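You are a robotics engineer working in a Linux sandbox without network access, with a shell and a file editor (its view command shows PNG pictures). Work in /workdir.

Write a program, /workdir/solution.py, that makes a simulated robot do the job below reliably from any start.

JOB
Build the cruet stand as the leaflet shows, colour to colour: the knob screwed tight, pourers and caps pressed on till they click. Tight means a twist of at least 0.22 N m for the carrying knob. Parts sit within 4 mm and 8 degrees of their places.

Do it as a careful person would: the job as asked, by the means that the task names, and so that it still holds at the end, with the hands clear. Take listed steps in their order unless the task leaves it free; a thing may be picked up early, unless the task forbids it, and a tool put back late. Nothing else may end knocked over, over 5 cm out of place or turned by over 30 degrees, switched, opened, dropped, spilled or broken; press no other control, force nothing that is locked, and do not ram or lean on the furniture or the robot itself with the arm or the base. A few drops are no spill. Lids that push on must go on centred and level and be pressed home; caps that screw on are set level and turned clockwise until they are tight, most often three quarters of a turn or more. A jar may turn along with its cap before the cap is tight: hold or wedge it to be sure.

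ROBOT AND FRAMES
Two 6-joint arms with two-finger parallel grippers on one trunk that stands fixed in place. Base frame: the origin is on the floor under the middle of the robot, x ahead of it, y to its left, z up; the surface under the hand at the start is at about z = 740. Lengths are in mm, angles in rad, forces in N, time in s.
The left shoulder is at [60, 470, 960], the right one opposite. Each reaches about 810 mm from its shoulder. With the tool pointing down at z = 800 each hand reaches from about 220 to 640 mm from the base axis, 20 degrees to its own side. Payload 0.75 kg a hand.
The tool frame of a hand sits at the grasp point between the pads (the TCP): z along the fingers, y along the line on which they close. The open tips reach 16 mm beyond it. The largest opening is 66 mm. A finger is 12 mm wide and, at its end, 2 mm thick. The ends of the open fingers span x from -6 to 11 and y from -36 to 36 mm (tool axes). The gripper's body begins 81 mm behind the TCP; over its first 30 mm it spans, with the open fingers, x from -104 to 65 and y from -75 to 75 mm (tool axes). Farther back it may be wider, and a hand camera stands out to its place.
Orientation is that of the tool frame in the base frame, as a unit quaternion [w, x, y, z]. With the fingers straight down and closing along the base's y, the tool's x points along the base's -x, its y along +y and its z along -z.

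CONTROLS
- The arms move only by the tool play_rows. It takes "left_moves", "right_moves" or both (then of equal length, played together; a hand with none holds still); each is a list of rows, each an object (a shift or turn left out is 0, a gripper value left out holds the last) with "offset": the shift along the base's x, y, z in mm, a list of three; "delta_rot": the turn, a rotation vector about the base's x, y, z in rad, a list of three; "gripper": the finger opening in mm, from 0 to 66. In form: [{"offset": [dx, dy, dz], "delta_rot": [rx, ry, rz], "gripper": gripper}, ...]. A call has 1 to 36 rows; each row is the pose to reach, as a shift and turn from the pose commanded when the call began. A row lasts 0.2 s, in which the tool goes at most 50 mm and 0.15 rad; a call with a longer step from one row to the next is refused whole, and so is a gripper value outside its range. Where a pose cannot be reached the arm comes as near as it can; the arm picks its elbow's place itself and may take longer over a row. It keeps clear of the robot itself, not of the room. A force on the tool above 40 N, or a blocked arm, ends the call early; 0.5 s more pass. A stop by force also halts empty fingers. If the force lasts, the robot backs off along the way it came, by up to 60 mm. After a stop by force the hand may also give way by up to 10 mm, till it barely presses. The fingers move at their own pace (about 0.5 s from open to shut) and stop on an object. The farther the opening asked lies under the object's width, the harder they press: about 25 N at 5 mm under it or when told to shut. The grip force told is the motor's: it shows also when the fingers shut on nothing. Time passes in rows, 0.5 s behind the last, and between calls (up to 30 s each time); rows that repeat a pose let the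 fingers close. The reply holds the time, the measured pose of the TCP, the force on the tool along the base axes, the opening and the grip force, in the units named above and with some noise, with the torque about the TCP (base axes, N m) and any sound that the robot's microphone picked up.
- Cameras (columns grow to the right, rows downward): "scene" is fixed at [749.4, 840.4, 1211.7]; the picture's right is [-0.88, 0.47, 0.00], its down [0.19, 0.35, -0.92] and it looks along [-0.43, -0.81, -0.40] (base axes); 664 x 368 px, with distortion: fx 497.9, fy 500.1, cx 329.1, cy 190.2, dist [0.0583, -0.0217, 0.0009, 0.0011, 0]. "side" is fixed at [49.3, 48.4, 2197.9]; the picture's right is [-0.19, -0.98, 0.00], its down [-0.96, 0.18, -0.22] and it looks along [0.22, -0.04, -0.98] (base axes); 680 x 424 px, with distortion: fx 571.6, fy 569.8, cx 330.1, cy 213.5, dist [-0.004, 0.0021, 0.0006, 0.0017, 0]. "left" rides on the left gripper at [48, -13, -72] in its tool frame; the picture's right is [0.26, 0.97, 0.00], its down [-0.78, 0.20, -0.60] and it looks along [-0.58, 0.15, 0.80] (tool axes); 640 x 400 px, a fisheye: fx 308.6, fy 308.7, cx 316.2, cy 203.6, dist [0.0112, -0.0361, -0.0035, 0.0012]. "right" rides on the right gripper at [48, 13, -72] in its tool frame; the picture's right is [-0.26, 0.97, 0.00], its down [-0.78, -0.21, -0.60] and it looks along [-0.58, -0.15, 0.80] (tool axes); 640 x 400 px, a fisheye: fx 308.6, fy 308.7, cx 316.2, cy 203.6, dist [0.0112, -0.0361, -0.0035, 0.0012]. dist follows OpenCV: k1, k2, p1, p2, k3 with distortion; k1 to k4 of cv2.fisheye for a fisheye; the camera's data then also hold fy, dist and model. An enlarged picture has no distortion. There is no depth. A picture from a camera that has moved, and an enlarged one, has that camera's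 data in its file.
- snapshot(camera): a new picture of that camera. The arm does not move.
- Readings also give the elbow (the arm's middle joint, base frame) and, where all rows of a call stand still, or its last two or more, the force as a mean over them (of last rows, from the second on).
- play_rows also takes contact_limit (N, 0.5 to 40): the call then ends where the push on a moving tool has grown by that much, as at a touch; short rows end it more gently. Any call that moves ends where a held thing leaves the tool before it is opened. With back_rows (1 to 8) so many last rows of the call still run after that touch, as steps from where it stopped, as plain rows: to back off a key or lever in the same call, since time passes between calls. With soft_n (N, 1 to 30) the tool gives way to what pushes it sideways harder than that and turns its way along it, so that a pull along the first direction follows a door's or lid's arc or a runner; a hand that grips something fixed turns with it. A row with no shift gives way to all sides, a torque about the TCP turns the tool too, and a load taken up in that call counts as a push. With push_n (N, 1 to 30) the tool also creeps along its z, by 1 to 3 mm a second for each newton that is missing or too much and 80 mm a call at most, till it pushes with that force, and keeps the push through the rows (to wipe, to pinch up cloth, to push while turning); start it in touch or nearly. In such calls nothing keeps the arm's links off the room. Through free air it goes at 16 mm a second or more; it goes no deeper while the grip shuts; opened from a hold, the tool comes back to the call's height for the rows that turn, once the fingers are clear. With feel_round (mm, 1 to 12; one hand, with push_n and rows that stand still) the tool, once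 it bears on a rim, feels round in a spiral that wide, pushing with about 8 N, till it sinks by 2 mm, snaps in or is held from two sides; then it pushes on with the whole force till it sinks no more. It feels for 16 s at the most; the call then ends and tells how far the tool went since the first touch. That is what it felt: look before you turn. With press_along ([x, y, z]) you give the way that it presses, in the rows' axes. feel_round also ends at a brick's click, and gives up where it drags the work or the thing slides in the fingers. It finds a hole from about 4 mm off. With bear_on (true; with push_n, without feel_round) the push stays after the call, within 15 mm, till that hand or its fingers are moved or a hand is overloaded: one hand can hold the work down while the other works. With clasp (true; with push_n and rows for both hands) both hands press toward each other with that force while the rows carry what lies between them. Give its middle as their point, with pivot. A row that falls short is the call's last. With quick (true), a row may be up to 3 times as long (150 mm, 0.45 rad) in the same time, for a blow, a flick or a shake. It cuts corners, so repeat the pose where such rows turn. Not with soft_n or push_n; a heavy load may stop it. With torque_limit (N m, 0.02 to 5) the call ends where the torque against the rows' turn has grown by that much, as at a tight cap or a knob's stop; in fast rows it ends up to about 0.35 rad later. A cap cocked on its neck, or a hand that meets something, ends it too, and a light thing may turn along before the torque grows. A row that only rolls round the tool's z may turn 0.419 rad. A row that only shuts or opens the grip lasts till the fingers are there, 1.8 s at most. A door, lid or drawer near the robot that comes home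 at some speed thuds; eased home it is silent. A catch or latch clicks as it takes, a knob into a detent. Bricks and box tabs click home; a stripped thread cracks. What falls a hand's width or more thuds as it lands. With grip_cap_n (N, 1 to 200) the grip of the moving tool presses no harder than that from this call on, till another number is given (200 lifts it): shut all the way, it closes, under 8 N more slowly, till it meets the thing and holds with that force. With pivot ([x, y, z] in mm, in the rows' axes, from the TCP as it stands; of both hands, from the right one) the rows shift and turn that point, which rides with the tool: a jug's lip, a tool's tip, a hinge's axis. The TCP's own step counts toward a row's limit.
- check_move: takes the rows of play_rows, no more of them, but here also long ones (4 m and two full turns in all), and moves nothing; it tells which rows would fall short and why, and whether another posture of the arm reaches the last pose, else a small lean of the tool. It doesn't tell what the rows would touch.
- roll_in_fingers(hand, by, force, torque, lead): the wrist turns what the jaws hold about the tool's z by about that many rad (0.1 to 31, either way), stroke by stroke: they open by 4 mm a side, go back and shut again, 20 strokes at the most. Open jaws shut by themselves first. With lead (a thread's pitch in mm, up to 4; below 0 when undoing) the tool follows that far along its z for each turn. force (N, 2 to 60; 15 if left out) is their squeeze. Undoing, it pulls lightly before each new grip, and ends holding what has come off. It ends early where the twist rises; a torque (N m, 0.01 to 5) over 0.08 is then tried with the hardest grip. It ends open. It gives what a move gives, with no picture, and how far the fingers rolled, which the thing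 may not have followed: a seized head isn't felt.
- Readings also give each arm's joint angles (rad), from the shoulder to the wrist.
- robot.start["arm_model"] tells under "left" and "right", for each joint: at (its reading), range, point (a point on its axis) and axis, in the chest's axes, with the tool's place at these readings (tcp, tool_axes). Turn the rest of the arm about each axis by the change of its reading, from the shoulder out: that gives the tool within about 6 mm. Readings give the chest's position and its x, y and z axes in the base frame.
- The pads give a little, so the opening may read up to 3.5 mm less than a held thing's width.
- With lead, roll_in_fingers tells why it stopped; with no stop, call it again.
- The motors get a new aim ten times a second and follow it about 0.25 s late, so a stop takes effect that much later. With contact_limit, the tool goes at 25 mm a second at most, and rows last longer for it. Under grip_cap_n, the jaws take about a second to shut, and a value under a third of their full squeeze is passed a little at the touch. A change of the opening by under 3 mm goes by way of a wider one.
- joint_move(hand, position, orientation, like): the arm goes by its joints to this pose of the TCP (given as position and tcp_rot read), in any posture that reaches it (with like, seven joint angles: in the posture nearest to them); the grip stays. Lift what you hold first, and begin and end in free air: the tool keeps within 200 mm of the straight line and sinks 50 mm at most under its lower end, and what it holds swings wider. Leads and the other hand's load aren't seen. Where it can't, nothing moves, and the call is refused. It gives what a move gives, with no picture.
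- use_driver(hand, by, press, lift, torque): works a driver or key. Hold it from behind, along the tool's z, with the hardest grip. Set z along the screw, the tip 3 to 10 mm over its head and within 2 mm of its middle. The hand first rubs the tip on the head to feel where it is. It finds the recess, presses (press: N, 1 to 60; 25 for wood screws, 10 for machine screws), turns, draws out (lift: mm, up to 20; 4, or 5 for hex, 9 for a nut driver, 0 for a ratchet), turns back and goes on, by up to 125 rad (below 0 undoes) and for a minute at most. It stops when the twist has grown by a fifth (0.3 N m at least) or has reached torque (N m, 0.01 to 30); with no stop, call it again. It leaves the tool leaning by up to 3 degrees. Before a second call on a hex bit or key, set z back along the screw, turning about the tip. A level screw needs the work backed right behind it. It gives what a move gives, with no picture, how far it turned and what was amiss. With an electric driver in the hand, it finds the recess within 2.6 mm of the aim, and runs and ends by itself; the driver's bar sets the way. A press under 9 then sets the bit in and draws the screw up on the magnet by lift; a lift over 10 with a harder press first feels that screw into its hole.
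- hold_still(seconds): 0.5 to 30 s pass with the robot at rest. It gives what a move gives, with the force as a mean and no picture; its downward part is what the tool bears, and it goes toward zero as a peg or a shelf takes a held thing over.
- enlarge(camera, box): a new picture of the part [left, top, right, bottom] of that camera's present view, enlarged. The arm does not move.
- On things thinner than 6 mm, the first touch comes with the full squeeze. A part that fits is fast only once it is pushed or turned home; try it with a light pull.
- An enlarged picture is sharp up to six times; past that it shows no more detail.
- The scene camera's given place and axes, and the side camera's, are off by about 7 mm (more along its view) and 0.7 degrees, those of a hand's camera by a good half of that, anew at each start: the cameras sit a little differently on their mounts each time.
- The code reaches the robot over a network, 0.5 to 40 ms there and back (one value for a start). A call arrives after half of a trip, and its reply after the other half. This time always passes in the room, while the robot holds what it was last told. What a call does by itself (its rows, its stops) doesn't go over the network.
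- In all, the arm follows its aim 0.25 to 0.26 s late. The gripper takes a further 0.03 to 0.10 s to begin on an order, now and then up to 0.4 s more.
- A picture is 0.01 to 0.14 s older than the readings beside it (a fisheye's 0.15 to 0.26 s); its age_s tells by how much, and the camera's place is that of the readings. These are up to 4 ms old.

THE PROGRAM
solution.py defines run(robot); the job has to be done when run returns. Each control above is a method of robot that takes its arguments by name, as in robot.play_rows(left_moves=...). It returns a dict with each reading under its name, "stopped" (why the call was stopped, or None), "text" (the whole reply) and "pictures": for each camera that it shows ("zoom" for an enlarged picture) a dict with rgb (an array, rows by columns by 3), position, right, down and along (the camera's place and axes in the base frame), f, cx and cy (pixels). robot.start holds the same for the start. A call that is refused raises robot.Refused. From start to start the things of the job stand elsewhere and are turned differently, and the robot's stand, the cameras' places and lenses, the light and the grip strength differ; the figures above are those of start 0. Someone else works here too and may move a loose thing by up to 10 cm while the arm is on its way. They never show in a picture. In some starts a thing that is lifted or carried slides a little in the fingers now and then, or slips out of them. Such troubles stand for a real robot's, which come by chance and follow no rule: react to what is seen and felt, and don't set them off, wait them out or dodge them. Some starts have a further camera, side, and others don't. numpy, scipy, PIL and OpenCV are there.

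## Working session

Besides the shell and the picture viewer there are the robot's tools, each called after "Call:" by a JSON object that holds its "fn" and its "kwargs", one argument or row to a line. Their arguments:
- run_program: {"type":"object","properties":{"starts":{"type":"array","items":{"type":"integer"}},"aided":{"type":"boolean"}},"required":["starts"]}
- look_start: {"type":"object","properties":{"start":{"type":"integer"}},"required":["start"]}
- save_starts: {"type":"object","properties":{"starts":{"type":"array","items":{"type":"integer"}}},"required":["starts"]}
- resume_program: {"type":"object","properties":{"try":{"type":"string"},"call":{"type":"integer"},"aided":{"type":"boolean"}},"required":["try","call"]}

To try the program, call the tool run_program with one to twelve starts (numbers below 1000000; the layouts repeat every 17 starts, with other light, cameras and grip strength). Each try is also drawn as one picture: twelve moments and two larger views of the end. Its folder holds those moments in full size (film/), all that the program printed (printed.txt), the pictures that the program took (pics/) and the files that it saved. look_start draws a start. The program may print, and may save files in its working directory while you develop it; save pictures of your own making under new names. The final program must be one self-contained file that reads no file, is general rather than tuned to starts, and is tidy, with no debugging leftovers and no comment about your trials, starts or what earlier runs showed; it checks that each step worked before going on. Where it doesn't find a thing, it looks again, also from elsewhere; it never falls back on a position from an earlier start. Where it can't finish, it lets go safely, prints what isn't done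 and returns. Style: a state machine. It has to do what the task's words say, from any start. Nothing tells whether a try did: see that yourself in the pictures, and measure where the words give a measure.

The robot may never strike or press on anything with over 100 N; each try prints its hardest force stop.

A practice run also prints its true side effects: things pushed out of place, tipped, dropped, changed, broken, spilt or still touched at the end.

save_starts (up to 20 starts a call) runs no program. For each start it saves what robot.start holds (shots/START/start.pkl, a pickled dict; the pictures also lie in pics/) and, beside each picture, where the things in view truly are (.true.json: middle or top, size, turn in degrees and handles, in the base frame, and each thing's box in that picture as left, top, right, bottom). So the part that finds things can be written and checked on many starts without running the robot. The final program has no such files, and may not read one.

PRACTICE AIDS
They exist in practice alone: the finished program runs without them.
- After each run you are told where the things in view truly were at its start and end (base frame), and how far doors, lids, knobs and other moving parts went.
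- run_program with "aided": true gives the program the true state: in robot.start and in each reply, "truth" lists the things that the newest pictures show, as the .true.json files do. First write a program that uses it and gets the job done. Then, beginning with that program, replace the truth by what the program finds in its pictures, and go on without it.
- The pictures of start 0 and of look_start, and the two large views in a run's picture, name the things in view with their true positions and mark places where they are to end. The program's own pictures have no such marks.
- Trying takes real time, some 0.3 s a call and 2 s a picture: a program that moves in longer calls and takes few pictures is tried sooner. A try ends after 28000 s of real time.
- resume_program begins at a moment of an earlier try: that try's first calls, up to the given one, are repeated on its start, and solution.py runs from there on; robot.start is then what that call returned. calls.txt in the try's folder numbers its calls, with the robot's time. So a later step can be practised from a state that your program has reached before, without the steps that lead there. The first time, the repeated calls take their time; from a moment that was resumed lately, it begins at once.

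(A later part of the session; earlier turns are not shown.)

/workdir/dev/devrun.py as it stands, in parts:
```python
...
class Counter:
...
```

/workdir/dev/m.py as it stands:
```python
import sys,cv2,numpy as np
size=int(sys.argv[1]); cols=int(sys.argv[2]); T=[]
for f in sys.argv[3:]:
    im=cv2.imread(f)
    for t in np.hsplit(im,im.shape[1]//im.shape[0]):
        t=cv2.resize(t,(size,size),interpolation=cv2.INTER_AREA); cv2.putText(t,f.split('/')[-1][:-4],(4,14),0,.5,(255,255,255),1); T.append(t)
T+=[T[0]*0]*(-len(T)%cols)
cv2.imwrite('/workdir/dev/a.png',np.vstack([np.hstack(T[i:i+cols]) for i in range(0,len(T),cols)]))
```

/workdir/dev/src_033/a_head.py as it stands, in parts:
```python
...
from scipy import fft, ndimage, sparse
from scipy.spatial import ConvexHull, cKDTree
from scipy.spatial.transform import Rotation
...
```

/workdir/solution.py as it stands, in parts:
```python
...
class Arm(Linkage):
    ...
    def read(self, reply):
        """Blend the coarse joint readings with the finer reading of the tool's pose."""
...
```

View /workdir/dev/a.png

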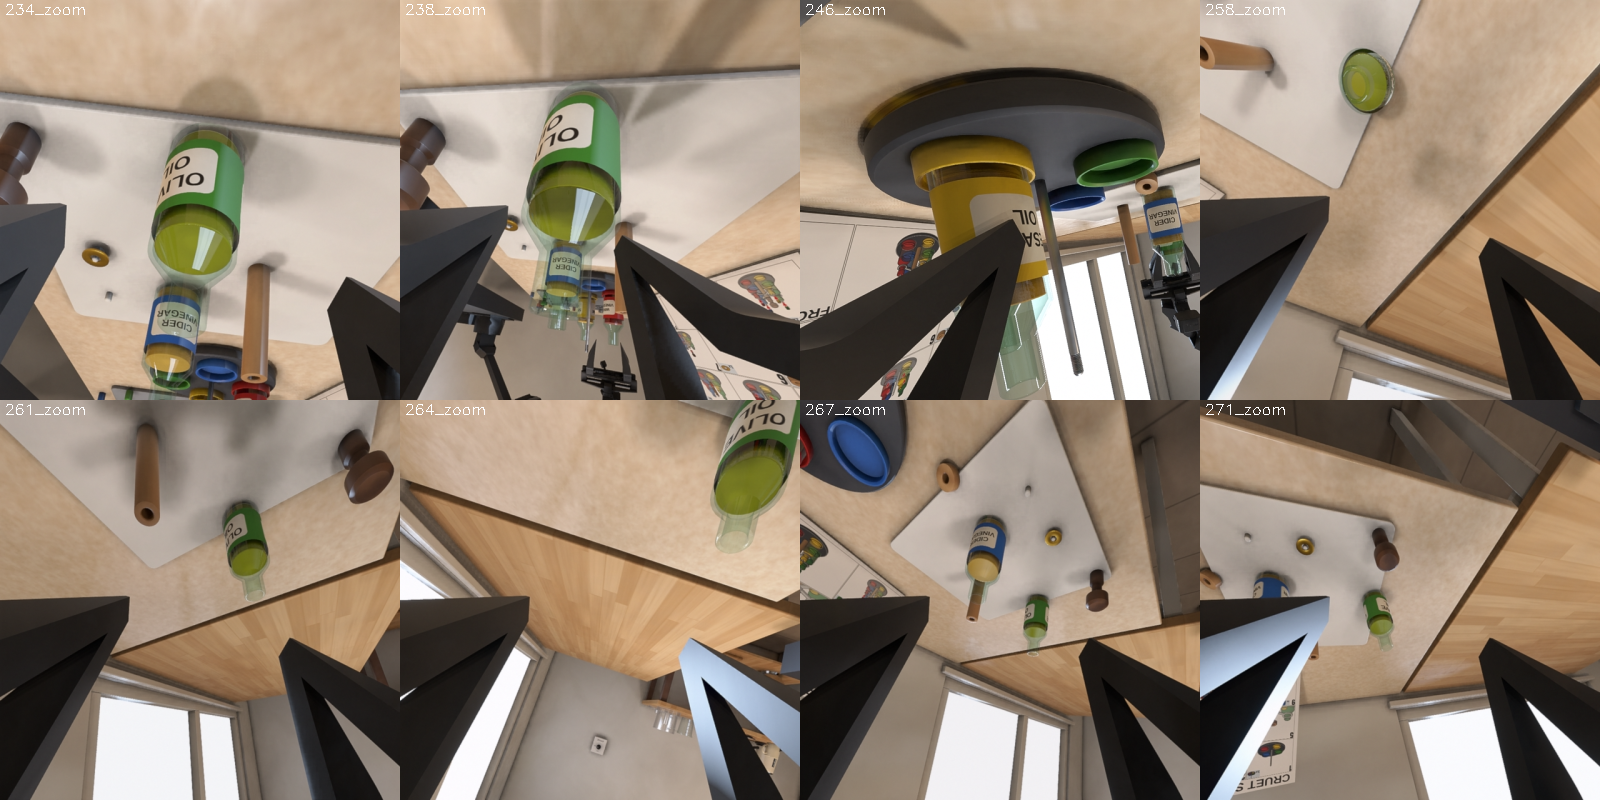

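```bash
cd /workdir; python - <<'E'
import ast,re,collections
s=open('solution.py').read(); t=ast.parse(s)
used=collections.Counter()
for n in ast.walk(t):
    if isinstance(n,ast.Name) and isinstance(n.ctx,ast.Load): used[n.id]+=1
    if isinstance(n,ast.Attribute) and isinstance(n.ctx,ast.Load): used[n.attr]+=1
states={m.lower() for m in re.findall(r'(\w+) = auto',s)}
d=set()
for n in ast.walk(t):
    if isinstance(n,(ast.FunctionDef,ast.ClassDef)): d.add(n.name)
    if isinstance(n,ast.Name) and isinstance(n.ctx,ast.Store): d.add(n.id)
    if isinstance(n,ast.Attribute) and isinstance(n.ctx,ast.Store): d.add(n.attr)
    if isinstance(n,ast.alias): d.add(n.asname or n.name)
print('unused:',sorted(x for x in d if not used[x] and x not in states and not x.startswith('_')))
for f in ast.walk(t):
    if isinstance(f,ast.FunctionDef):
        L={n.id for n in ast.walk(f) if isinstance(n,ast.Name) and isinstance(n.ctx,ast.Load)}
        S={n.id for n in ast.walk(f) if isinstance(n,ast.Name) and isinstance(n.ctx,ast.Store)}|{a.arg for a in f.args.args}
        u=[x for x in S-L if x not in('_','self')]
        if u: print(f.name,u)
E
grep -n -i "truth\|trial\|run 0\|start [0-9]\|earlier run\|todo\|debug\|imwrite\|\.save\|time\." solution.py; grep -n "print(" solution.py; echo; grep -n "#" solution.py | grep -v "\-\-\-\-" | sed 's/.*#/#/' | tr '\n' ' ' | cut -c1-3500; cmp solution.py dev/built_033.py && echo same
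```

```text
unused: ['cKDTree']
1415:        trial = part.at(part.pose)
1416:        views = best_views(evidence.views, trial, self.others(part), 7)
1419:        settle(trial, views, self.others(part), 5)
1420:        if trial.match > SURE:
1421:            part.pose = trial.pose
1422:        return trial.match > SURE
1451:            trial = part.at(pose)
1452:            settle(trial, best_views(evidence.views, trial, screens, 7), screens, 9)
1454:                score = evidence.colour_score(part, trial.pose[:3, :3], trial.foot[None])[0]
1455:            merit = trial.match * np.sqrt(max(score, 0))
1457:                best, part.pose, part.match = merit, trial.pose, trial.match
1458:                if trial.match > SURE and trial.axis[2] > 0.999:
1963:                print(f"Setback: {trouble}")
2406:        print(f"The knob has taken a twist of {twist:.2f} N m.")
2451:        print(f"The {part} is in its place.")
2532:        print(f"Not done: {left if self.steps else 'the whole job'} ({self.trouble}).")

# by how much a correction may pass these # the most that an upper arm may lean toward the wall # rad of aim lost to friction # N mm per rad # middle of the pads, in the tool frame # by how much the opening reads less than a held thing's width # how the arm's foot is tilted # true joint angles minus their readings # the arm as its controller takes it to be # from -1 to 1, the side of its play that each joint's aim is on # the camera's white balance # a part in the fingers, and its pose in the tool frame # distances beyond this do not matter # weight of an inner edge, beside 1 for an outline # the share of its edges that the last fit found # Sections of a finger: z, least and most x, and its two faces measured from the pad. # the seats, counter-clockwise from the stand's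 x # Ranges of log(red / green), log(green / blue) and log brightness. # Expected size of an arm's errors: joint offsets, camera shift and turn, foot shift and turn. # points near the table's height are drawn to it # samples on either side of an edge # a grazed side loses its colour # Paces: the tool's shift, the tool's turn and any joint's turn in one row. # of a joint behind its aim # N # Poses of the left hand (x, y, z, heading, lean, roll); the right hand takes their mirror images. # The tilts, in degrees, at which a part can come to rest. # a match that needs no second thought # the middle of its band is a white label # Where a part may be gripped: the height along its axis and its width there, the best first. # Grips that only serve to fetch a part out of a corner. # the heights above its place at which the knob is turned # the cost beyond which putting a part down in between is considered # beyond the part's width # the part is on its place # it has clicked or is tight # by which the hand stays above the proper hold # by its ends, if need be with the corners of the fingertips # lines of sight after which something went wrong # tool poses # the least match of a thing that is where it is thought to be # for one part # of the thread # N m # the step of the leaflet in hand, and its part # that step, or one that puts the part down in between # stances of the hand # what will have been built when a part that is moved early is needed # the last setback, and the state that it broke off 
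samegrep: warning: stray \ before -
grep: warning: stray \ before -
grep: warning: stray \ before -
```

```bash
cd /workdir; cat src/f_scene.py
```

```text
class Scene:
    """Everything on the table, as last seen."""

    def __init__(self, views, points):
        evidence = Evidence(views)
        self.near_edge, self.right_edge = evidence.table_edges()
        self.leaflet = find_leaflet(views, points)
        self.table, deck, wall = [Body([Block.box(*sides)], frame()) for sides in (
            [(self.near_edge, 1000), (-900, 900), (600, TABLE_Z)],
            [(-300, 190), (-900, 900), (600, 836)],
            [(-300, 1000), (-1000, self.right_edge - 45), (600, 1600)])]
        self.fixtures = [self.leaflet, deck, wall]
        self.stand = Part("stand")
        self.parts = [self.stand, *[Part("cruet", colour) for colour in COLOURS[::-1]],
                      Part("column"), Part("knob"), *[Part("pourer", colour) for colour in COLOURS],
                      Part("guard"), Part("collar"), Part("washer"),
                      *[Part("cap", colour) for colour in COLOURS]]
        self.trays = []
        self.find_trays(evidence)
        self.find(self.parts, evidence)

    def part(self, kind, colour=None):
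        return next(p for p in self.parts if (p.kind, p.colour) == (kind, colour))

    def others(self, *parts):
        return [p for p in self.parts if p.pose is not None and p not in parts]

    @property
    def floors(self):
        return [self.table, *[Body(tray.pieces[:1], tray.pose) for tray in self.trays]]

    def ground(self, places):
        """The height of the table or tray under each place; infinite off the table."""
        heights = np.full(len(places), TABLE_Z)
        for tray in self.trays:
            local = apply(inverse(tray.pose), places)
            heights[(abs(local[:, :2]) < tray.bounds[1][:2]).all(1)] += TRAY_HEIGHT
        off = (places[:, 0] < self.near_edge) | (abs(places[:, 1] - self.right_edge - 595) > 595)
        off |= self.leaflet.pieces[0].distance(apply(inverse(self.leaflet.pose), places) * [1, 1, 0] + UP) < 0
        return np.where(off, np.inf, heights)

    def lies_flat(self, part):
        return part.height < 4 and abs(part.foot[2] - self.ground(part.foot[None])[0]) < 3

    def find_trays(self, evidence):
        trays = []
        for _, pose in evidence.flat_poses(Part("tray"), TABLE_Z, TRAY_HEIGHT, np.arange(-0.4, 0.41, 0.02), 2, 270):
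            shade = np.median([view.sample(view.project(apply(pose, ring(60, 8, 12)))[0][None], 2) * view.arm.gain
                               for view in best_views(evidence.views, Part("tray", None, pose), [], 4)])
            trays.append((shade, pose))
        trays.sort(key=lambda entry: entry[0])
        self.trays = [Part("tray", colour, pose) for colour, (_, pose) in zip(("grey", "white"), trays)]
        for tray in self.trays:
            settle(tray, best_views(evidence.views, tray, [], 6), [], 5)

    def confirm(self, part, evidence):
        """Whether the part is where it was, as far as these views can tell."""
        trial = part.at(part.pose)
        views = best_views(evidence.views, trial, self.others(part), 7)
        if len(views) < 3:
            return True
        settle(trial, views, self.others(part), 5)
        if trial.match > SURE:
            part.pose = trial.pose
        return trial.match > SURE

    def find(self, parts, evidence):
        """Search the whole table for these parts. One that isn't found is left without a pose."""
        for part in parts:
            part.pose = None
        for known in self.others():
            evidence.explain(known)
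        for part in parts:
            screens = self.others(part)
            self.take_likeliest(part, evidence, screens)
            if part.pose is None:
                continue
            if part.kind not in ("stand", "guard") and (part.match < SURE or part.axis[2] < 0.999):
                improve(part, look_alikes(part), lambda: settle(
                    part, best_views(evidence.views, part, screens, 7), screens, 9))
            if part.kind in ("column", "collar", "washer") and part.axis[2] < 0:
                part.pose = reversed_pose(part)
            evidence.explain(part)

    def take_likeliest(self, part, evidence, screens):
        if part.kind == "guard":
            poses = [found for z in (TABLE_Z, TABLE_Z + TRAY_HEIGHT) for found in
                     evidence.flat_poses(part, z, 3, np.arange(0, np.pi / 2, 0.035), 3, 30)]
        else:
            poses = [found for lift in ((0, 8) if part.kind == "washer" else (0,)) for found in
                     evidence.coloured_poses(part, lambda places: self.ground(places) + lift, 20)]
        best = 0.15
        part.dbg = []  # DEV
        for score, pose in sorted(poses, key=lambda entry: -entry[0]):
            trial = part.at(pose)
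            settle(trial, best_views(evidence.views, trial, screens, 7), screens, 9)
            if part.kind != "guard":
                score = evidence.colour_score(part, trial.pose[:3, :3], trial.foot[None])[0]
            merit = trial.match * np.sqrt(max(score, 0))
            part.dbg.append((round(float(score), 2), round(float(trial.match), 2), trial.middle.round(), round(float(trial.axis[2]), 2)))  # DEV
            if merit > best:
                best, part.pose, part.match = merit, trial.pose, trial.match
                if trial.match > SURE and trial.axis[2] > 0.999:
                    break
```

```bash
cd /workdir; sed -i 's/from scipy.spatial import ConvexHull, cKDTree/from scipy.spatial import ConvexHull/' src/a_head.py; sed -i 's/\btrial\b/guess/g' src/f_scene.py; grep -n "guess" dev/built_033.py | head -3; python dev/build.py; python -c "import solution; print(solution.run)"; diff solution.py dev/built_033.py | grep -c '^<'; cp solution.py dev/built_034.py; rm -rf dev/src_034; cp -r src dev/src_034
```

```text
2537 lines; too long: []
<function run at 0x7f299b075c60>
13
```

Call:
{"fn": "run_program", "kwargs": {
  "starts": [329,330,331,332,333,334,335,336,337,338,339,340]
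}}

```text
start 329: the program ran to its end; ended at 1292 s after 945 calls; force stops 0; side effects: none; picture: runs/034_start329/film.png
truly, at the start (base frame, mm): cruet stand middle [486.0, 30.0, 823.0], turned -90.0 degrees; olive oil cruet middle [330.0, 458.0, 802.0], turned -27.0 degrees; sesame oil cruet middle [576.0, 363.0, 810.0], turned -116.0 degrees; wine vinegar cruet middle [424.0, 363.0, 810.0], turned -9.0 degrees; cider vinegar cruet middle [513.0, 198.0, 810.0], turned -89.0 degrees; beech column middle [516.0, 295.0, 799.0], turned -90.0 degrees; neck guard middle [534.0, -200.0, 756.0], turned -90.0 degrees; beech collar middle [434.0, 290.0, 754.0], turned 26.0 degrees; brass washer middle [371.0, 295.0, 757.0], turned -90.0 degrees; carrying knob middle [304.0, 169.0, 774.0], turned -32.0 degrees; green pourer middle [297.0, -218.0, 768.0], turned -150.0 degrees; yellow pourer middle [366.0, -58.0, 757.0], turned 16.0 degrees; red pourer middle [394.0, -361.0, 776.0], turned -59.0 degrees; blue pourer middle [355.0, -2.0, 768.0], turned -88.0 degrees; green dust cap middle [310.0, 67.0, 749.0], turned -109.0 degrees; yellow dust cap middle [504.0, -336.0, 757.0], turned 56.0 degrees
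truly, at the end (base frame, mm): cruet stand middle [486.0, 30.0, 823.0], turned -90.0 degrees; olive oil cruet middle [486.0, 91.0, 820.0], turned 32.0 degrees; sesame oil cruet middle [426.0, 31.0, 820.0], turned -149.0 degrees; wine vinegar cruet middle [486.0, -29.0, 820.0], turned 105.0 degrees; cider vinegar cruet middle [547.0, 30.0, 820.0], turned 140.0 degrees; beech column middle [486.0, 30.0, 809.0], turned -93.0 degrees; neck guard middle [486.0, 29.0, 869.0], turned 0.0 degrees; beech collar middle [486.0, 30.0, 883.0], turned 102.0 degrees; brass washer middle [486.0, 29.0, 890.0], turned 47.0 degrees; carrying knob middle [486.0, 30.0, 925.0], turned 43.0 degrees; green pourer middle [486.0, 91.0, 895.0], turned -159.0 degrees; yellow pourer middle [426.0, 31.0, 895.0], turned -35.0 degrees; red pourer middle [486.0, -29.0, 895.0], turned 83.0 degrees; blue pourer middle [547.0, 30.0, 895.0], turned 178.0 degrees; green dust cap middle [486.0, 91.0, 920.0], turned 69.0 degrees; yellow dust cap middle [426.0, 31.0, 920.0], turned 153.0 degrees
The red cruet is in its place.
The blue cruet is in its place.
The yellow cruet is in its place.
The green cruet is in its place.
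The column is in its place.
The guard is in its place.
The collar is in its place.
The washer is in its place.
The knob has taken a twist of 0.37 N m.
The knob is in its place.
The green pourer is in its place.
The blue pourer is in its place.
The yellow pourer is in its place.
The red pourer is in its place.
The green cap is in its place.
The blue cap is in its place.
The yellow cap is in its place.
The red cap is in its place.

start 330: the program ran to its end; ended at 1429 s after 1017 calls; force stops 0; side effects: none; picture: runs/034_start330/film.png
truly, at the start (base frame, mm): cruet stand middle [455.0, -18.0, 823.0], turned -85.0 degrees; olive oil cruet middle [391.0, 453.0, 764.0], turned 176.0 degrees; sesame oil cruet middle [313.0, 453.0, 764.0], turned 1.0 degrees; wine vinegar cruet middle [544.0, 293.0, 810.0], turned 104.0 degrees; cider vinegar cruet middle [578.0, 398.0, 802.0], turned -125.0 degrees; beech column middle [466.0, 245.0, 799.0], turned -90.0 degrees; neck guard middle [486.0, -239.0, 756.0], turned 77.0 degrees; beech collar middle [254.0, 134.0, 746.0], turned 119.0 degrees; brass washer middle [321.0, 245.0, 757.0], turned -90.0 degrees; carrying knob middle [381.0, 212.0, 782.0], turned -83.0 degrees; green pourer middle [264.0, -75.0, 768.0], turned -13.0 degrees; yellow pourer middle [416.0, -485.0, 753.0], turned -178.0 degrees; red pourer middle [327.0, -436.0, 768.0], turned -153.0 degrees; blue pourer middle [287.0, 53.0, 768.0], turned -57.0 degrees; green dust cap middle [269.0, -430.0, 747.0], turned 172.0 degrees; yellow dust cap middle [236.0, -147.0, 749.0], turned -80.0 degrees
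truly, at the end (base frame, mm): cruet stand middle [455.0, -18.0, 823.0], turned -85.0 degrees; olive oil cruet middle [449.0, 43.0, 820.0], turned -86.0 degrees; sesame oil cruet middle [394.0, -23.0, 820.0], turned -102.0 degrees; wine vinegar cruet middle [461.0, -77.0, 820.0], turned 137.0 degrees; cider vinegar cruet middle [515.0, -12.0, 820.0], turned -134.0 degrees; beech column middle [455.0, -18.0, 809.0], turned -67.0 degrees; neck guard middle [455.0, -18.0, 869.0], turned -175.0 degrees; beech collar middle [455.0, -18.0, 883.0], turned -132.0 degrees; brass washer middle [455.0, -18.0, 890.0], turned 145.0 degrees; carrying knob middle [455.0, -18.0, 925.0], turned -36.0 degrees; green pourer middle [449.0, 43.0, 895.0], turned 62.0 degrees; yellow pourer middle [394.0, -23.0, 895.0], turned -153.0 degrees; red pourer middle [461.0, -77.0, 895.0], turned 39.0 degrees; blue pourer middle [515.0, -12.0, 895.0], turned -6.0 degrees; green dust cap middle [449.0, 43.0, 920.0], turned -93.0 degrees; yellow dust cap middle [394.0, -23.0, 920.0], turned -154.0 degrees
The red cruet is in its place.
The blue cruet is in its place.
The yellow cruet is in its place.
The green cruet is in its place.
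The column is in its place.
Setback: the guard is not to be seen
The guard is in its place.
The collar is in its place.
The washer is in its place.
The knob has taken a twist of 0.58 N m.
The knob is in its place.
The blue pourer is in its place.
The green pourer is in its place.
The red pourer is in its place.
The yellow pourer is in its place.
The blue cap is in its place.
The green cap is in its place.
The red cap is in its place.
The yellow cap is in its place.

start 331: the program ran to its end; ended at 1395 s after 959 calls; force stops 0; side effects: none; picture: runs/034_start331/film.png
truly, at the start (base frame, mm): cruet stand middle [470.0, -15.0, 823.0], turned -91.0 degrees; olive oil cruet middle [291.0, 163.0, 802.0], turned 123.0 degrees; sesame oil cruet middle [470.0, 413.0, 802.0], turned -87.0 degrees; wine vinegar cruet middle [726.0, 249.0, 802.0], turned 89.0 degrees; cider vinegar cruet middle [602.0, 137.0, 810.0], turned -118.0 degrees; beech column middle [516.0, 245.0, 799.0], turned -90.0 degrees; neck guard middle [534.0, -250.0, 756.0], turned -90.0 degrees; beech collar middle [354.0, 407.0, 746.0], turned 112.0 degrees; brass washer middle [371.0, 245.0, 757.0], turned -90.0 degrees; carrying knob middle [608.0, -31.0, 774.0], turned 179.0 degrees; green pourer middle [286.0, -32.0, 768.0], turned -147.0 degrees; yellow pourer middle [478.0, -424.0, 768.0], turned -138.0 degrees; red pourer middle [302.0, -123.0, 768.0], turned -178.0 degrees; blue pourer middle [281.0, -426.0, 768.0], turned 131.0 degrees; green dust cap middle [390.0, -137.0, 747.0], turned -6.0 degrees; yellow dust cap middle [421.0, -441.0, 749.0], turned 87.0 degrees
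truly, at the end (base frame, mm): cruet stand middle [469.0, -14.0, 823.0], turned -90.0 degrees; olive oil cruet middle [468.0, 46.0, 820.0], turned 32.0 degrees; sesame oil cruet middle [409.0, -14.0, 820.0], turned 133.0 degrees; wine vinegar cruet middle [469.0, -74.0, 820.0], turned 131.0 degrees; cider vinegar cruet middle [530.0, -15.0, 820.0], turned 136.0 degrees; beech column middle [469.0, -14.0, 809.0], turned 140.0 degrees; neck guard middle [469.0, -14.0, 869.0], turned 0.0 degrees; beech collar middle [469.0, -14.0, 883.0], turned 19.0 degrees; brass washer middle [469.0, -14.0, 890.0], turned 62.0 degrees; carrying knob middle [469.0, -14.0, 925.0], turned 82.0 degrees; green pourer middle [468.0, 46.0, 895.0], turned -116.0 degrees; yellow pourer middle [409.0, -14.0, 895.0], turned 179.0 degrees; red pourer middle [469.0, -74.0, 895.0], turned -74.0 degrees; blue pourer middle [530.0, -15.0, 895.0], turned 72.0 degrees; green dust cap middle [468.0, 46.0, 920.0], turned -14.0 degrees; yellow dust cap middle [409.0, -14.0, 920.0], turned -69.0 degrees
The red cruet is in its place.
The blue cruet is in its place.
The yellow cruet is in its place.
The green cruet is in its place.
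The column is in its place.
The guard is in its place.
The collar is in its place.
The washer is in its place.
The knob has taken a twist of 0.59 N m.
The knob is in its place.
The green pourer is in its place.
The blue pourer is in its place.
The yellow pourer is in its place.
The red pourer is in its place.
The green cap is in its place.
The blue cap is in its place.
The yellow cap is in its place.
The red cap is in its place.

start 332: the program ran to its end; ended at 1296 s after 963 calls; force stops 0; side effects: none; picture: runs/034_start332/film.png
truly, at the start (base frame, mm): cruet stand middle [498.0, 40.0, 823.0], turned -87.0 degrees; olive oil cruet middle [352.0, 124.0, 802.0], turned -179.0 degrees; sesame oil cruet middle [690.0, 334.0, 802.0], turned 90.0 degrees; wine vinegar cruet middle [589.0, 315.0, 810.0], turned -91.0 degrees; cider vinegar cruet middle [500.0, 222.0, 810.0], turned -180.0 degrees; beech column middle [516.0, 295.0, 799.0], turned -90.0 degrees; neck guard middle [534.0, -216.0, 756.0], turned -88.0 degrees; beech collar middle [292.0, 110.0, 746.0], turned -159.0 degrees; brass washer middle [371.0, 295.0, 757.0], turned -90.0 degrees; carrying knob middle [468.0, 391.0, 782.0], turned 56.0 degrees; green pourer middle [373.0, -399.0, 768.0], turned 148.0 degrees; yellow pourer middle [327.0, -129.0, 776.0], turned -27.0 degrees; red pourer middle [284.0, -340.0, 768.0], turned 91.0 degrees; blue pourer middle [342.0, 57.0, 768.0], turned 174.0 degrees; green dust cap middle [313.0, 3.0, 749.0], turned -94.0 degrees; yellow dust cap middle [388.0, -261.0, 757.0], turned 22.0 degrees
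truly, at the end (base frame, mm): cruet stand middle [498.0, 39.0, 823.0], turned -87.0 degrees; olive oil cruet middle [494.0, 100.0, 820.0], turned -166.0 degrees; sesame oil cruet middle [438.0, 35.0, 820.0], turned 56.0 degrees; wine vinegar cruet middle [502.0, -21.0, 820.0], turned -16.0 degrees; cider vinegar cruet middle [558.0, 44.0, 820.0], turned 52.0 degrees; beech column middle [498.0, 40.0, 809.0], turned 137.0 degrees; neck guard middle [498.0, 39.0, 869.0], turned 3.0 degrees; beech collar middle [498.0, 40.0, 883.0], turned 5.0 degrees; brass washer middle [498.0, 40.0, 890.0], turned 55.0 degrees; carrying knob middle [498.0, 39.0, 925.0], turned -92.0 degrees; green pourer middle [494.0, 100.0, 895.0], turned 40.0 degrees; yellow pourer middle [438.0, 35.0, 895.0], turned -14.0 degrees; red pourer middle [502.0, -21.0, 895.0], turned -100.0 degrees; blue pourer middle [558.0, 44.0, 895.0], turned 68.0 degrees; green dust cap middle [494.0, 100.0, 920.0], turned -17.0 degrees; yellow dust cap middle [438.0, 35.0, 920.0], turned -26.0 degrees
The red cruet is in its place.
The blue cruet is in its place.
The yellow cruet is in its place.
The green cruet is in its place.
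The column is in its place.
The guard is in its place.
The collar is in its place.
The washer is in its place.
The knob has taken a twist of 0.49 N m.
The knob is in its place.
The green pourer is in its place.
The blue pourer is in its place.
The yellow pourer is in its place.
The red pourer is in its place.
The green cap is in its place.
The blue cap is in its place.
The yellow cap is in its place.
The red cap is in its place.

start 333: the program ran to its end; ended at 1318 s after 966 calls; force stops 0; side effects: none; picture: runs/034_start333/film.png
truly, at the start (base frame, mm): cruet stand middle [519.0, -15.0, 823.0], turned 1.0 degrees; olive oil cruet middle [438.0, 411.0, 802.0], turned 174.0 degrees; sesame oil cruet middle [337.0, -17.0, 802.0], turned -41.0 degrees; wine vinegar cruet middle [754.0, 352.0, 764.0], turned 92.0 degrees; cider vinegar cruet middle [580.0, 317.0, 810.0], turned -135.0 degrees; beech column middle [566.0, 245.0, 799.0], turned -90.0 degrees; neck guard middle [593.0, -252.0, 756.0], turned -89.0 degrees; beech collar middle [382.0, 161.0, 754.0], turned 150.0 degrees; brass washer middle [421.0, 245.0, 757.0], turned -90.0 degrees; carrying knob middle [341.0, 227.0, 774.0], turned -96.0 degrees; green pourer middle [667.0, -85.0, 768.0], turned -16.0 degrees; yellow pourer middle [459.0, -346.0, 776.0], turned 110.0 degrees; red pourer middle [330.0, -424.0, 768.0], turned -98.0 degrees; blue pourer middle [541.0, -401.0, 776.0], turned 2.0 degrees; green dust cap middle [636.0, -137.0, 749.0], turned 91.0 degrees; yellow dust cap middle [591.0, -382.0, 757.0], turned 118.0 degrees
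truly, at the end (base frame, mm): cruet stand middle [519.0, -15.0, 823.0], turned 1.0 degrees; olive oil cruet middle [459.0, -15.0, 820.0], turned -119.0 degrees; sesame oil cruet middle [519.0, -74.0, 820.0], turned -57.0 degrees; wine vinegar cruet middle [579.0, -15.0, 820.0], turned -10.0 degrees; cider vinegar cruet middle [518.0, 45.0, 820.0], turned -159.0 degrees; beech column middle [519.0, -15.0, 809.0], turned -81.0 degrees; neck guard middle [519.0, -15.0, 869.0], turned 0.0 degrees; beech collar middle [519.0, -15.0, 883.0], turned 98.0 degrees; brass washer middle [519.0, -15.0, 890.0], turned -5.0 degrees; carrying knob middle [519.0, -15.0, 925.0], turned -22.0 degrees; green pourer middle [459.0, -15.0, 895.0], turned -72.0 degrees; yellow pourer middle [519.0, -74.0, 895.0], turned 62.0 degrees; red pourer middle [579.0, -15.0, 895.0], turned -174.0 degrees; blue pourer middle [518.0, 45.0, 895.0], turned -79.0 degrees; green dust cap middle [459.0, -15.0, 920.0], turned 50.0 degrees; yellow dust cap middle [519.0, -74.0, 920.0], turned 150.0 degrees
The yellow cruet is in its place.
The red cruet is in its place.
The green cruet is in its place.
The blue cruet is in its place.
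The column is in its place.
The guard is in its place.
The collar is in its place.
The washer is in its place.
The knob has taken a twist of 0.45 N m.
The knob is in its place.
The red pourer is in its place.
The blue pourer is in its place.
The yellow pourer is in its place.
The green pourer is in its place.
The red cap is in its place.
The blue cap is in its place.
The yellow cap is in its place.
The green cap is in its place.

start 334: the program ran to its end; ended at 1311 s after 930 calls; force stops 0; side effects: none; picture: runs/034_start334/film.png
truly, at the start (base frame, mm): cruet stand middle [445.0, -12.0, 823.0], turned -85.0 degrees; olive oil cruet middle [275.0, 320.0, 810.0], turned 61.0 degrees; sesame oil cruet middle [415.0, 469.0, 764.0], turned 1.0 degrees; wine vinegar cruet middle [228.0, 150.0, 802.0], turned 3.0 degrees; cider vinegar cruet middle [636.0, 269.0, 802.0], turned 144.0 degrees; beech column middle [466.0, 245.0, 799.0], turned -90.0 degrees; neck guard middle [484.0, -250.0, 756.0], turned -90.0 degrees; beech collar middle [353.0, 294.0, 754.0], turned -173.0 degrees; brass washer middle [321.0, 245.0, 757.0], turned -90.0 degrees; carrying knob middle [299.0, 90.0, 774.0], turned -3.0 degrees; green pourer middle [248.0, -218.0, 768.0], turned 91.0 degrees; yellow pourer middle [346.0, -255.0, 777.0], turned 36.0 degrees; red pourer middle [432.0, -424.0, 768.0], turned -46.0 degrees; blue pourer middle [248.0, -168.0, 768.0], turned 90.0 degrees; green dust cap middle [278.0, -322.0, 757.0], turned 62.0 degrees; yellow dust cap middle [383.0, -141.0, 749.0], turned 24.0 degrees
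truly, at the end (base frame, mm): cruet stand middle [445.0, -12.0, 823.0], turned -85.0 degrees; olive oil cruet middle [440.0, 48.0, 820.0], turned 136.0 degrees; sesame oil cruet middle [386.0, -18.0, 820.0], turned -158.0 degrees; wine vinegar cruet middle [451.0, -71.0, 820.0], turned 156.0 degrees; cider vinegar cruet middle [506.0, -6.0, 820.0], turned 138.0 degrees; beech column middle [445.0, -12.0, 809.0], turned -72.0 degrees; neck guard middle [446.0, -12.0, 869.0], turned 5.0 degrees; beech collar middle [446.0, -12.0, 883.0], turned 18.0 degrees; brass washer middle [446.0, -12.0, 890.0], turned 36.0 degrees; carrying knob middle [445.0, -12.0, 925.0], turned 57.0 degrees; green pourer middle [440.0, 48.0, 895.0], turned -103.0 degrees; yellow pourer middle [386.0, -18.0, 895.0], turned -89.0 degrees; red pourer middle [451.0, -71.0, 895.0], turned -100.0 degrees; blue pourer middle [506.0, -6.0, 895.0], turned -4.0 degrees; green dust cap middle [440.0, 48.0, 920.0], turned -177.0 degrees; yellow dust cap middle [386.0, -18.0, 920.0], turned -3.0 degrees
The red cruet is in its place.
The blue cruet is in its place.
The yellow cruet is in its place.
The green cruet is in its place.
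The column is in its place.
The guard is in its place.
The collar is in its place.
The washer is in its place.
The knob has taken a twist of 0.43 N m.
The knob is in its place.
The blue pourer is in its place.
The green pourer is in its place.
The red pourer is in its place.
The yellow pourer is in its place.
The blue cap is in its place.
The green cap is in its place.
The red cap is in its place.
The yellow cap is in its place.

start 335: the program ran to its end; ended at 1273 s after 958 calls; force stops 0; side effects: none; picture: runs/034_start335/film.png
truly, at the start (base frame, mm): cruet stand middle [499.0, -74.0, 823.0], turned -2.0 degrees; olive oil cruet middle [461.0, 304.0, 810.0], turned -136.0 degrees; sesame oil cruet middle [348.0, -133.0, 802.0], turned -80.0 degrees; wine vinegar cruet middle [594.0, 281.0, 810.0], turned 56.0 degrees; cider vinegar cruet middle [445.0, 141.0, 810.0], turned 168.0 degrees; beech column middle [516.0, 195.0, 799.0], turned -90.0 degrees; neck guard middle [575.0, -412.0, 756.0], turned 15.0 degrees; beech collar middle [444.0, 60.0, 752.0], turned -160.0 degrees; brass washer middle [371.0, 195.0, 757.0], turned -90.0 degrees; carrying knob middle [342.0, 301.0, 782.0], turned -94.0 degrees; green pourer middle [338.0, -307.0, 776.0], turned -41.0 degrees; yellow pourer middle [427.0, -396.0, 776.0], turned -158.0 degrees; red pourer middle [298.0, -423.0, 768.0], turned -142.0 degrees; blue pourer middle [284.0, -482.0, 768.0], turned 39.0 degrees; green dust cap middle [358.0, -207.0, 757.0], turned -173.0 degrees; yellow dust cap middle [334.0, -515.0, 747.0], turned -165.0 degrees
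truly, at the end (base frame, mm): cruet stand middle [499.0, -74.0, 823.0], turned -2.0 degrees; olive oil cruet middle [439.0, -71.0, 820.0], turned 100.0 degrees; sesame oil cruet middle [496.0, -135.0, 820.0], turned -91.0 degrees; wine vinegar cruet middle [559.0, -77.0, 820.0], turned 71.0 degrees; cider vinegar cruet middle [500.0, -14.0, 820.0], turned -131.0 degrees; beech column middle [499.0, -74.0, 809.0], turned 137.0 degrees; neck guard middle [499.0, -74.0, 869.0], turned 88.0 degrees; beech collar middle [499.0, -74.0, 883.0], turned -79.0 degrees; brass washer middle [499.0, -74.0, 890.0], turned 141.0 degrees; carrying knob middle [499.0, -74.0, 925.0], turned 100.0 degrees; green pourer middle [439.0, -71.0, 895.0], turned 81.0 degrees; yellow pourer middle [496.0, -135.0, 895.0], turned -32.0 degrees; red pourer middle [559.0, -77.0, 895.0], turned 161.0 degrees; blue pourer middle [500.0, -14.0, 895.0], turned -173.0 degrees; green dust cap middle [439.0, -71.0, 920.0], turned -41.0 degrees; yellow dust cap middle [496.0, -135.0, 920.0], turned 2.0 degrees
The yellow cruet is in its place.
Setback: the red cruet cannot be put on as it is held
The red cruet is in its place.
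The green cruet is in its place.
The blue cruet is in its place.
The column is in its place.
The guard is in its place.
The collar is in its place.
The washer is in its place.
The knob has taken a twist of 0.42 N m.
The knob is in its place.
The red pourer is in its place.
The blue pourer is in its place.
The yellow pourer is in its place.
The green pourer is in its place.
The red cap is in its place.
The blue cap is in its place.
The yellow cap is in its place.
The green cap is in its place.

start 336: the program ran to its end; ended at 1916 s after 1467 calls; force stops 0; side effects: none; picture: runs/034_start336/film.png
truly, at the start (base frame, mm): cruet stand middle [428.0, 30.0, 823.0], turned -91.0 degrees; olive oil cruet middle [753.0, 280.0, 802.0], turned 51.0 degrees; sesame oil cruet middle [580.0, 85.0, 802.0], turned -58.0 degrees; wine vinegar cruet middle [594.0, 459.0, 802.0], turned 171.0 degrees; cider vinegar cruet middle [586.0, -17.0, 802.0], turned -13.0 degrees; beech column middle [516.0, 295.0, 799.0], turned -90.0 degrees; neck guard middle [534.0, -200.0, 756.0], turned -90.0 degrees; beech collar middle [626.0, 386.0, 752.0], turned 57.0 degrees; brass washer middle [371.0, 295.0, 757.0], turned -90.0 degrees; carrying knob middle [442.0, 407.0, 782.0], turned -128.0 degrees; green pourer middle [502.0, -322.0, 776.0], turned -32.0 degrees; yellow pourer middle [436.0, -401.0, 768.0], turned -179.0 degrees; red pourer middle [445.0, -314.0, 776.0], turned 62.0 degrees; blue pourer middle [354.0, -237.0, 776.0], turned 82.0 degrees; green dust cap middle [293.0, -232.0, 749.0], turned 107.0 degrees; yellow dust cap middle [309.0, -102.0, 749.0], turned 99.0 degrees
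truly, at the end (base frame, mm): cruet stand middle [428.0, 30.0, 823.0], turned -91.0 degrees; olive oil cruet middle [428.0, 89.0, 820.0], turned -49.0 degrees; sesame oil cruet middle [367.0, 31.0, 820.0], turned -19.0 degrees; wine vinegar cruet middle [426.0, -31.0, 820.0], turned 105.0 degrees; cider vinegar cruet middle [488.0, 28.0, 820.0], turned 18.0 degrees; beech column middle [428.0, 29.0, 809.0], turned 136.0 degrees; neck guard middle [428.0, 29.0, 869.0], turned -1.0 degrees; beech collar middle [428.0, 29.0, 883.0], turned 18.0 degrees; brass washer middle [428.0, 30.0, 890.0], turned 150.0 degrees; carrying knob middle [428.0, 30.0, 925.0], turned 66.0 degrees; green pourer middle [428.0, 89.0, 895.0], turned -130.0 degrees; yellow pourer middle [367.0, 31.0, 895.0], turned 114.0 degrees; red pourer middle [426.0, -31.0, 895.0], turned -71.0 degrees; blue pourer middle [488.0, 28.0, 895.0], turned -125.0 degrees; green dust cap middle [428.0, 89.0, 920.0], turned -130.0 degrees; yellow dust cap middle [367.0, 31.0, 920.0], turned -160.0 degrees
The red cruet is in its place.
The blue cruet is in its place.
The yellow cruet is in its place.
The green cruet is in its place.
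The column is in its place.
The guard is in its place.
The collar is in its place.
The washer is in its place.
The knob has taken a twist of 0.37 N m.
The knob is in its place.
The green pourer is in its place.
The blue pourer is in its place.
The yellow pourer is in its place.
The red pourer is in its place.
The green cap is in its place.
Setback: the blue cap is not to be seen
Setback: no hand can take hold of the blue cap
The yellow cap is in its place.
Setback: no hand can take hold of the blue cap
Setback: no hand can take hold of the blue cap
The red cap is in its place.
Setback: no hand can take hold of the blue cap
Setback: no hand can take hold of the blue cap
Setback: no hand can take hold of the blue cap
Setback: no hand can take hold of the blue cap
Setback: no hand can take hold of the blue cap
Setback: no hand can take hold of the blue cap
Setback: no hand can take hold of the blue cap
Setback: no hand can take hold of the blue cap
Setback: no hand can take hold of the blue cap
Setback: no hand can take hold of the blue cap
Setback: no hand can take hold of the blue cap
Setback: no hand can take hold of the blue cap
Setback: no hand can take hold of the blue cap
Not done: blue cap (no hand can take hold of the blue cap).

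start 337: the program ran to its end; ended at 1229 s after 906 calls; force stops 0; side effects: none; picture: runs/034_start337/film.png
truly, at the start (base frame, mm): cruet stand middle [439.0, -70.0, 823.0], turned 7.0 degrees; olive oil cruet middle [489.0, 305.0, 810.0], turned 8.0 degrees; sesame oil cruet middle [368.0, 411.0, 764.0], turned 0.0 degrees; wine vinegar cruet middle [477.0, 85.0, 810.0], turned 14.0 degrees; cider vinegar cruet middle [617.0, -115.0, 802.0], turned 4.0 degrees; beech column middle [516.0, 195.0, 799.0], turned -90.0 degrees; neck guard middle [534.0, -300.0, 756.0], turned -90.0 degrees; beech collar middle [443.0, 196.0, 754.0], turned -141.0 degrees; brass washer middle [371.0, 195.0, 757.0], turned -90.0 degrees; carrying knob middle [579.0, 82.0, 782.0], turned -171.0 degrees; green pourer middle [291.0, -195.0, 768.0], turned -83.0 degrees; yellow pourer middle [281.0, -39.0, 768.0], turned -160.0 degrees; red pourer middle [302.0, -298.0, 768.0], turned 72.0 degrees; blue pourer middle [367.0, -363.0, 776.0], turned 55.0 degrees; green dust cap middle [472.0, -439.0, 757.0], turned 123.0 degrees; yellow dust cap middle [309.0, -240.0, 747.0], turned -86.0 degrees
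truly, at the end (base frame, mm): cruet stand middle [439.0, -70.0, 823.0], turned 7.0 degrees; olive oil cruet middle [380.0, -78.0, 820.0], turned -108.0 degrees; sesame oil cruet middle [447.0, -129.0, 820.0], turned 160.0 degrees; wine vinegar cruet middle [499.0, -63.0, 820.0], turned -88.0 degrees; cider vinegar cruet middle [431.0, -10.0, 820.0], turned -52.0 degrees; beech column middle [440.0, -70.0, 809.0], turned 159.0 degrees; neck guard middle [440.0, -69.0, 869.0], turned -83.0 degrees; beech collar middle [440.0, -70.0, 883.0], turned 104.0 degrees; brass washer middle [440.0, -70.0, 890.0], turned 149.0 degrees; carrying knob middle [439.0, -70.0, 925.0], turned 113.0 degrees; green pourer middle [380.0, -78.0, 895.0], turned 35.0 degrees; yellow pourer middle [447.0, -129.0, 895.0], turned 103.0 degrees; red pourer middle [499.0, -63.0, 895.0], turned -2.0 degrees; blue pourer middle [431.0, -10.0, 895.0], turned -80.0 degrees; green dust cap middle [380.0, -78.0, 920.0], turned 168.0 degrees; yellow dust cap middle [447.0, -129.0, 920.0], turned -96.0 degrees
The yellow cruet is in its place.
The red cruet is in its place.
The green cruet is in its place.
The blue cruet is in its place.
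The column is in its place.
The guard is in its place.
The collar is in its place.
The washer is in its place.
The knob has taken a twist of 0.46 N m.
The knob is in its place.
The red pourer is in its place.
The blue pourer is in its place.
The yellow pourer is in its place.
The green pourer is in its place.
The red cap is in its place.
The blue cap is in its place.
The yellow cap is in its place.
The green cap is in its place.

start 338: the program ran to its end; ended at 1342 s after 974 calls; force stops 0; side effects: none; picture: runs/034_start338/film.png
truly, at the start (base frame, mm): cruet stand middle [502.0, 12.0, 823.0], turned -88.0 degrees; olive oil cruet middle [499.0, 349.0, 810.0], turned 171.0 degrees; sesame oil cruet middle [398.0, 176.0, 810.0], turned 25.0 degrees; wine vinegar cruet middle [707.0, 358.0, 764.0], turned -92.0 degrees; cider vinegar cruet middle [531.0, 179.0, 810.0], turned -90.0 degrees; beech column middle [516.0, 295.0, 799.0], turned -90.0 degrees; neck guard middle [534.0, -200.0, 756.0], turned -90.0 degrees; beech collar middle [406.0, 421.0, 754.0], turned -65.0 degrees; brass washer middle [371.0, 295.0, 757.0], turned -90.0 degrees; carrying knob middle [424.0, 322.0, 782.0], turned -143.0 degrees; green pourer middle [456.0, -408.0, 768.0], turned 2.0 degrees; yellow pourer middle [335.0, 14.0, 768.0], turned -175.0 degrees; red pourer middle [298.0, -284.0, 768.0], turned -88.0 degrees; blue pourer middle [325.0, 61.0, 768.0], turned -33.0 degrees; green dust cap middle [330.0, -233.0, 757.0], turned -45.0 degrees; yellow dust cap middle [341.0, -165.0, 757.0], turned 150.0 degrees
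truly, at the end (base frame, mm): cruet stand middle [502.0, 12.0, 823.0], turned -88.0 degrees; olive oil cruet middle [500.0, 73.0, 820.0], turned -159.0 degrees; sesame oil cruet middle [443.0, 11.0, 820.0], turned 83.0 degrees; wine vinegar cruet middle [504.0, -48.0, 820.0], turned 28.0 degrees; cider vinegar cruet middle [563.0, 15.0, 820.0], turned 161.0 degrees; beech column middle [502.0, 12.0, 809.0], turned -85.0 degrees; neck guard middle [502.0, 12.0, 869.0], turned 1.0 degrees; beech collar middle [502.0, 12.0, 883.0], turned -9.0 degrees; brass washer middle [502.0, 12.0, 890.0], turned 130.0 degrees; carrying knob middle [502.0, 12.0, 925.0], turned -93.0 degrees; green pourer middle [500.0, 73.0, 895.0], turned -115.0 degrees; yellow pourer middle [443.0, 11.0, 895.0], turned -133.0 degrees; red pourer middle [504.0, -48.0, 895.0], turned 135.0 degrees; blue pourer middle [563.0, 15.0, 895.0], turned 12.0 degrees; green dust cap middle [500.0, 73.0, 920.0], turned 93.0 degrees; yellow dust cap middle [443.0, 11.0, 920.0], turned -156.0 degrees
The red cruet is in its place.
The blue cruet is in its place.
The yellow cruet is in its place.
The green cruet is in its place.
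The column is in its place.
The guard is in its place.
The collar is in its place.
The washer is in its place.
The knob has taken a twist of 0.35 N m.
The knob is in its place.
The green pourer is in its place.
The blue pourer is in its place.
The yellow pourer is in its place.
The red pourer is in its place.
The green cap is in its place.
The blue cap is in its place.
The yellow cap is in its place.
The red cap is in its place.

start 339: the program ran to its end; ended at 1287 s after 942 calls; force stops 0; side effects: none; picture: runs/034_start339/film.png
truly, at the start (base frame, mm): cruet stand middle [474.0, 1.0, 823.0], turned -91.0 degrees; olive oil cruet middle [314.0, 356.0, 810.0], turned 141.0 degrees; sesame oil cruet middle [246.0, 210.0, 802.0], turned -66.0 degrees; wine vinegar cruet middle [540.0, 167.0, 810.0], turned 34.0 degrees; cider vinegar cruet middle [699.0, 334.0, 802.0], turned -115.0 degrees; beech column middle [466.0, 245.0, 799.0], turned -90.0 degrees; neck guard middle [484.0, -250.0, 756.0], turned -90.0 degrees; beech collar middle [391.0, 256.0, 754.0], turned -118.0 degrees; brass washer middle [321.0, 245.0, 757.0], turned -90.0 degrees; carrying knob middle [287.0, 104.0, 774.0], turned 18.0 degrees; green pourer middle [433.0, -443.0, 768.0], turned 70.0 degrees; yellow pourer middle [462.0, -390.0, 776.0], turned -49.0 degrees; red pourer middle [248.0, -372.0, 768.0], turned 89.0 degrees; blue pourer middle [326.0, -174.0, 776.0], turned 18.0 degrees; green dust cap middle [376.0, -536.0, 749.0], turned 140.0 degrees; yellow dust cap middle [334.0, -260.0, 757.0], turned -15.0 degrees
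truly, at the end (base frame, mm): cruet stand middle [473.0, 1.0, 823.0], turned -91.0 degrees; olive oil cruet middle [474.0, 61.0, 820.0], turned -150.0 degrees; sesame oil cruet middle [413.0, 2.0, 820.0], turned 106.0 degrees; wine vinegar cruet middle [472.0, -58.0, 820.0], turned -3.0 degrees; cider vinegar cruet middle [533.0, -1.0, 820.0], turned -154.0 degrees; beech column middle [473.0, 1.0, 809.0], turned -79.0 degrees; neck guard middle [473.0, 1.0, 869.0], turned -2.0 degrees; beech collar middle [473.0, 1.0, 883.0], turned -42.0 degrees; brass washer middle [473.0, 1.0, 890.0], turned 99.0 degrees; carrying knob middle [473.0, 1.0, 925.0], turned 85.0 degrees; green pourer middle [474.0, 61.0, 895.0], turned -41.0 degrees; yellow pourer middle [413.0, 2.0, 895.0], turned 91.0 degrees; red pourer middle [472.0, -58.0, 895.0], turned -25.0 degrees; blue pourer middle [533.0, -1.0, 895.0], turned -65.0 degrees; green dust cap middle [474.0, 61.0, 920.0], turned -7.0 degrees; yellow dust cap middle [413.0, 2.0, 920.0], turned -159.0 degrees
The red cruet is in its place.
The blue cruet is in its place.
The yellow cruet is in its place.
The green cruet is in its place.
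The column is in its place.
The guard is in its place.
The collar is in its place.
The washer is in its place.
The knob has taken a twist of 0.31 N m.
The knob is in its place.
The green pourer is in its place.
The blue pourer is in its place.
The yellow pourer is in its place.
The red pourer is in its place.
The green cap is in its place.
The blue cap is in its place.
The yellow cap is in its place.
The red cap is in its place.

start 340: the program ran to its end; ended at 1448 s after 1037 calls; force stops 0; side effects: none; picture: runs/034_start340/film.png
truly, at the start (base frame, mm): cruet stand middle [436.0, 30.0, 823.0], turned -90.0 degrees; olive oil cruet middle [567.0, 406.0, 810.0], turned -167.0 degrees; sesame oil cruet middle [290.0, 372.0, 810.0], turned 30.0 degrees; wine vinegar cruet middle [486.0, 454.0, 802.0], turned -69.0 degrees; cider vinegar cruet middle [555.0, 245.0, 810.0], turned -159.0 degrees; beech column middle [466.0, 295.0, 799.0], turned -90.0 degrees; neck guard middle [491.0, -218.0, 756.0], turned -93.0 degrees; beech collar middle [275.0, 226.0, 754.0], turned -108.0 degrees; brass washer middle [321.0, 295.0, 757.0], turned -90.0 degrees; carrying knob middle [250.0, 97.0, 774.0], turned -106.0 degrees; green pourer middle [309.0, 53.0, 768.0], turned 175.0 degrees; yellow pourer middle [319.0, -250.0, 761.0], turned 116.0 degrees; red pourer middle [303.0, -369.0, 776.0], turned 47.0 degrees; blue pourer middle [302.0, -63.0, 768.0], turned -39.0 degrees; green dust cap middle [415.0, -359.0, 757.0], turned 57.0 degrees; yellow dust cap middle [246.0, -235.0, 749.0], turned 146.0 degrees
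truly, at the end (base frame, mm): cruet stand middle [435.0, 29.0, 823.0], turned -91.0 degrees; olive oil cruet middle [435.0, 90.0, 820.0], turned 157.0 degrees; sesame oil cruet middle [375.0, 30.0, 820.0], turned -151.0 degrees; wine vinegar cruet middle [434.0, -31.0, 820.0], turned 19.0 degrees; cider vinegar cruet middle [495.0, 28.0, 820.0], turned -159.0 degrees; beech column middle [435.0, 29.0, 809.0], turned -84.0 degrees; neck guard middle [435.0, 29.0, 869.0], turned -1.0 degrees; beech collar middle [435.0, 29.0, 883.0], turned -10.0 degrees; brass washer middle [435.0, 29.0, 890.0], turned 50.0 degrees; carrying knob middle [435.0, 29.0, 925.0], turned 119.0 degrees; green pourer middle [435.0, 89.0, 895.0], turned 118.0 degrees; yellow pourer middle [375.0, 30.0, 895.0], turned -93.0 degrees; red pourer middle [434.0, -31.0, 895.0], turned -83.0 degrees; blue pourer middle [495.0, 28.0, 895.0], turned -80.0 degrees; green dust cap middle [435.0, 89.0, 920.0], turned 177.0 degrees; yellow dust cap middle [375.0, 30.0, 920.0], turned 7.0 degrees
The red cruet is in its place.
The blue cruet is in its place.
The yellow cruet is in its place.
The green cruet is in its place.
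The column is in its place.
The guard is in its place.
The collar is in its place.
The washer is in its place.
Setback: the knob is not to be seen
The knob has taken a twist of 0.50 N m.
The knob is in its place.
The green pourer is in its place.
The blue pourer is in its place.
The yellow pourer is in its place.
The red pourer is in its place.
The green cap is in its place.
The blue cap is in its place.
The yellow cap is in its place.
The red cap is in its place.
```

```bash
cd /workdir; ls runs/034_start336/pics | grep png | sort -n | tail -12 | tr '\n' ' '; python dev/m.py 420 4 $(ls runs/034_start336/pics | grep png | sort -n | tail -8 | sed 's|^|runs/034_start336/pics/|')
```

```text
1494_zoom.png 1498_zoom.png 1501_zoom.png 1505_zoom.png 1508_zoom.png 1511_zoom.png 1515_zoom.png 1519_zoom.png 1523_zoom.png 1526_zoom.png 1529_zoom.png 1532_zoom.png 
```

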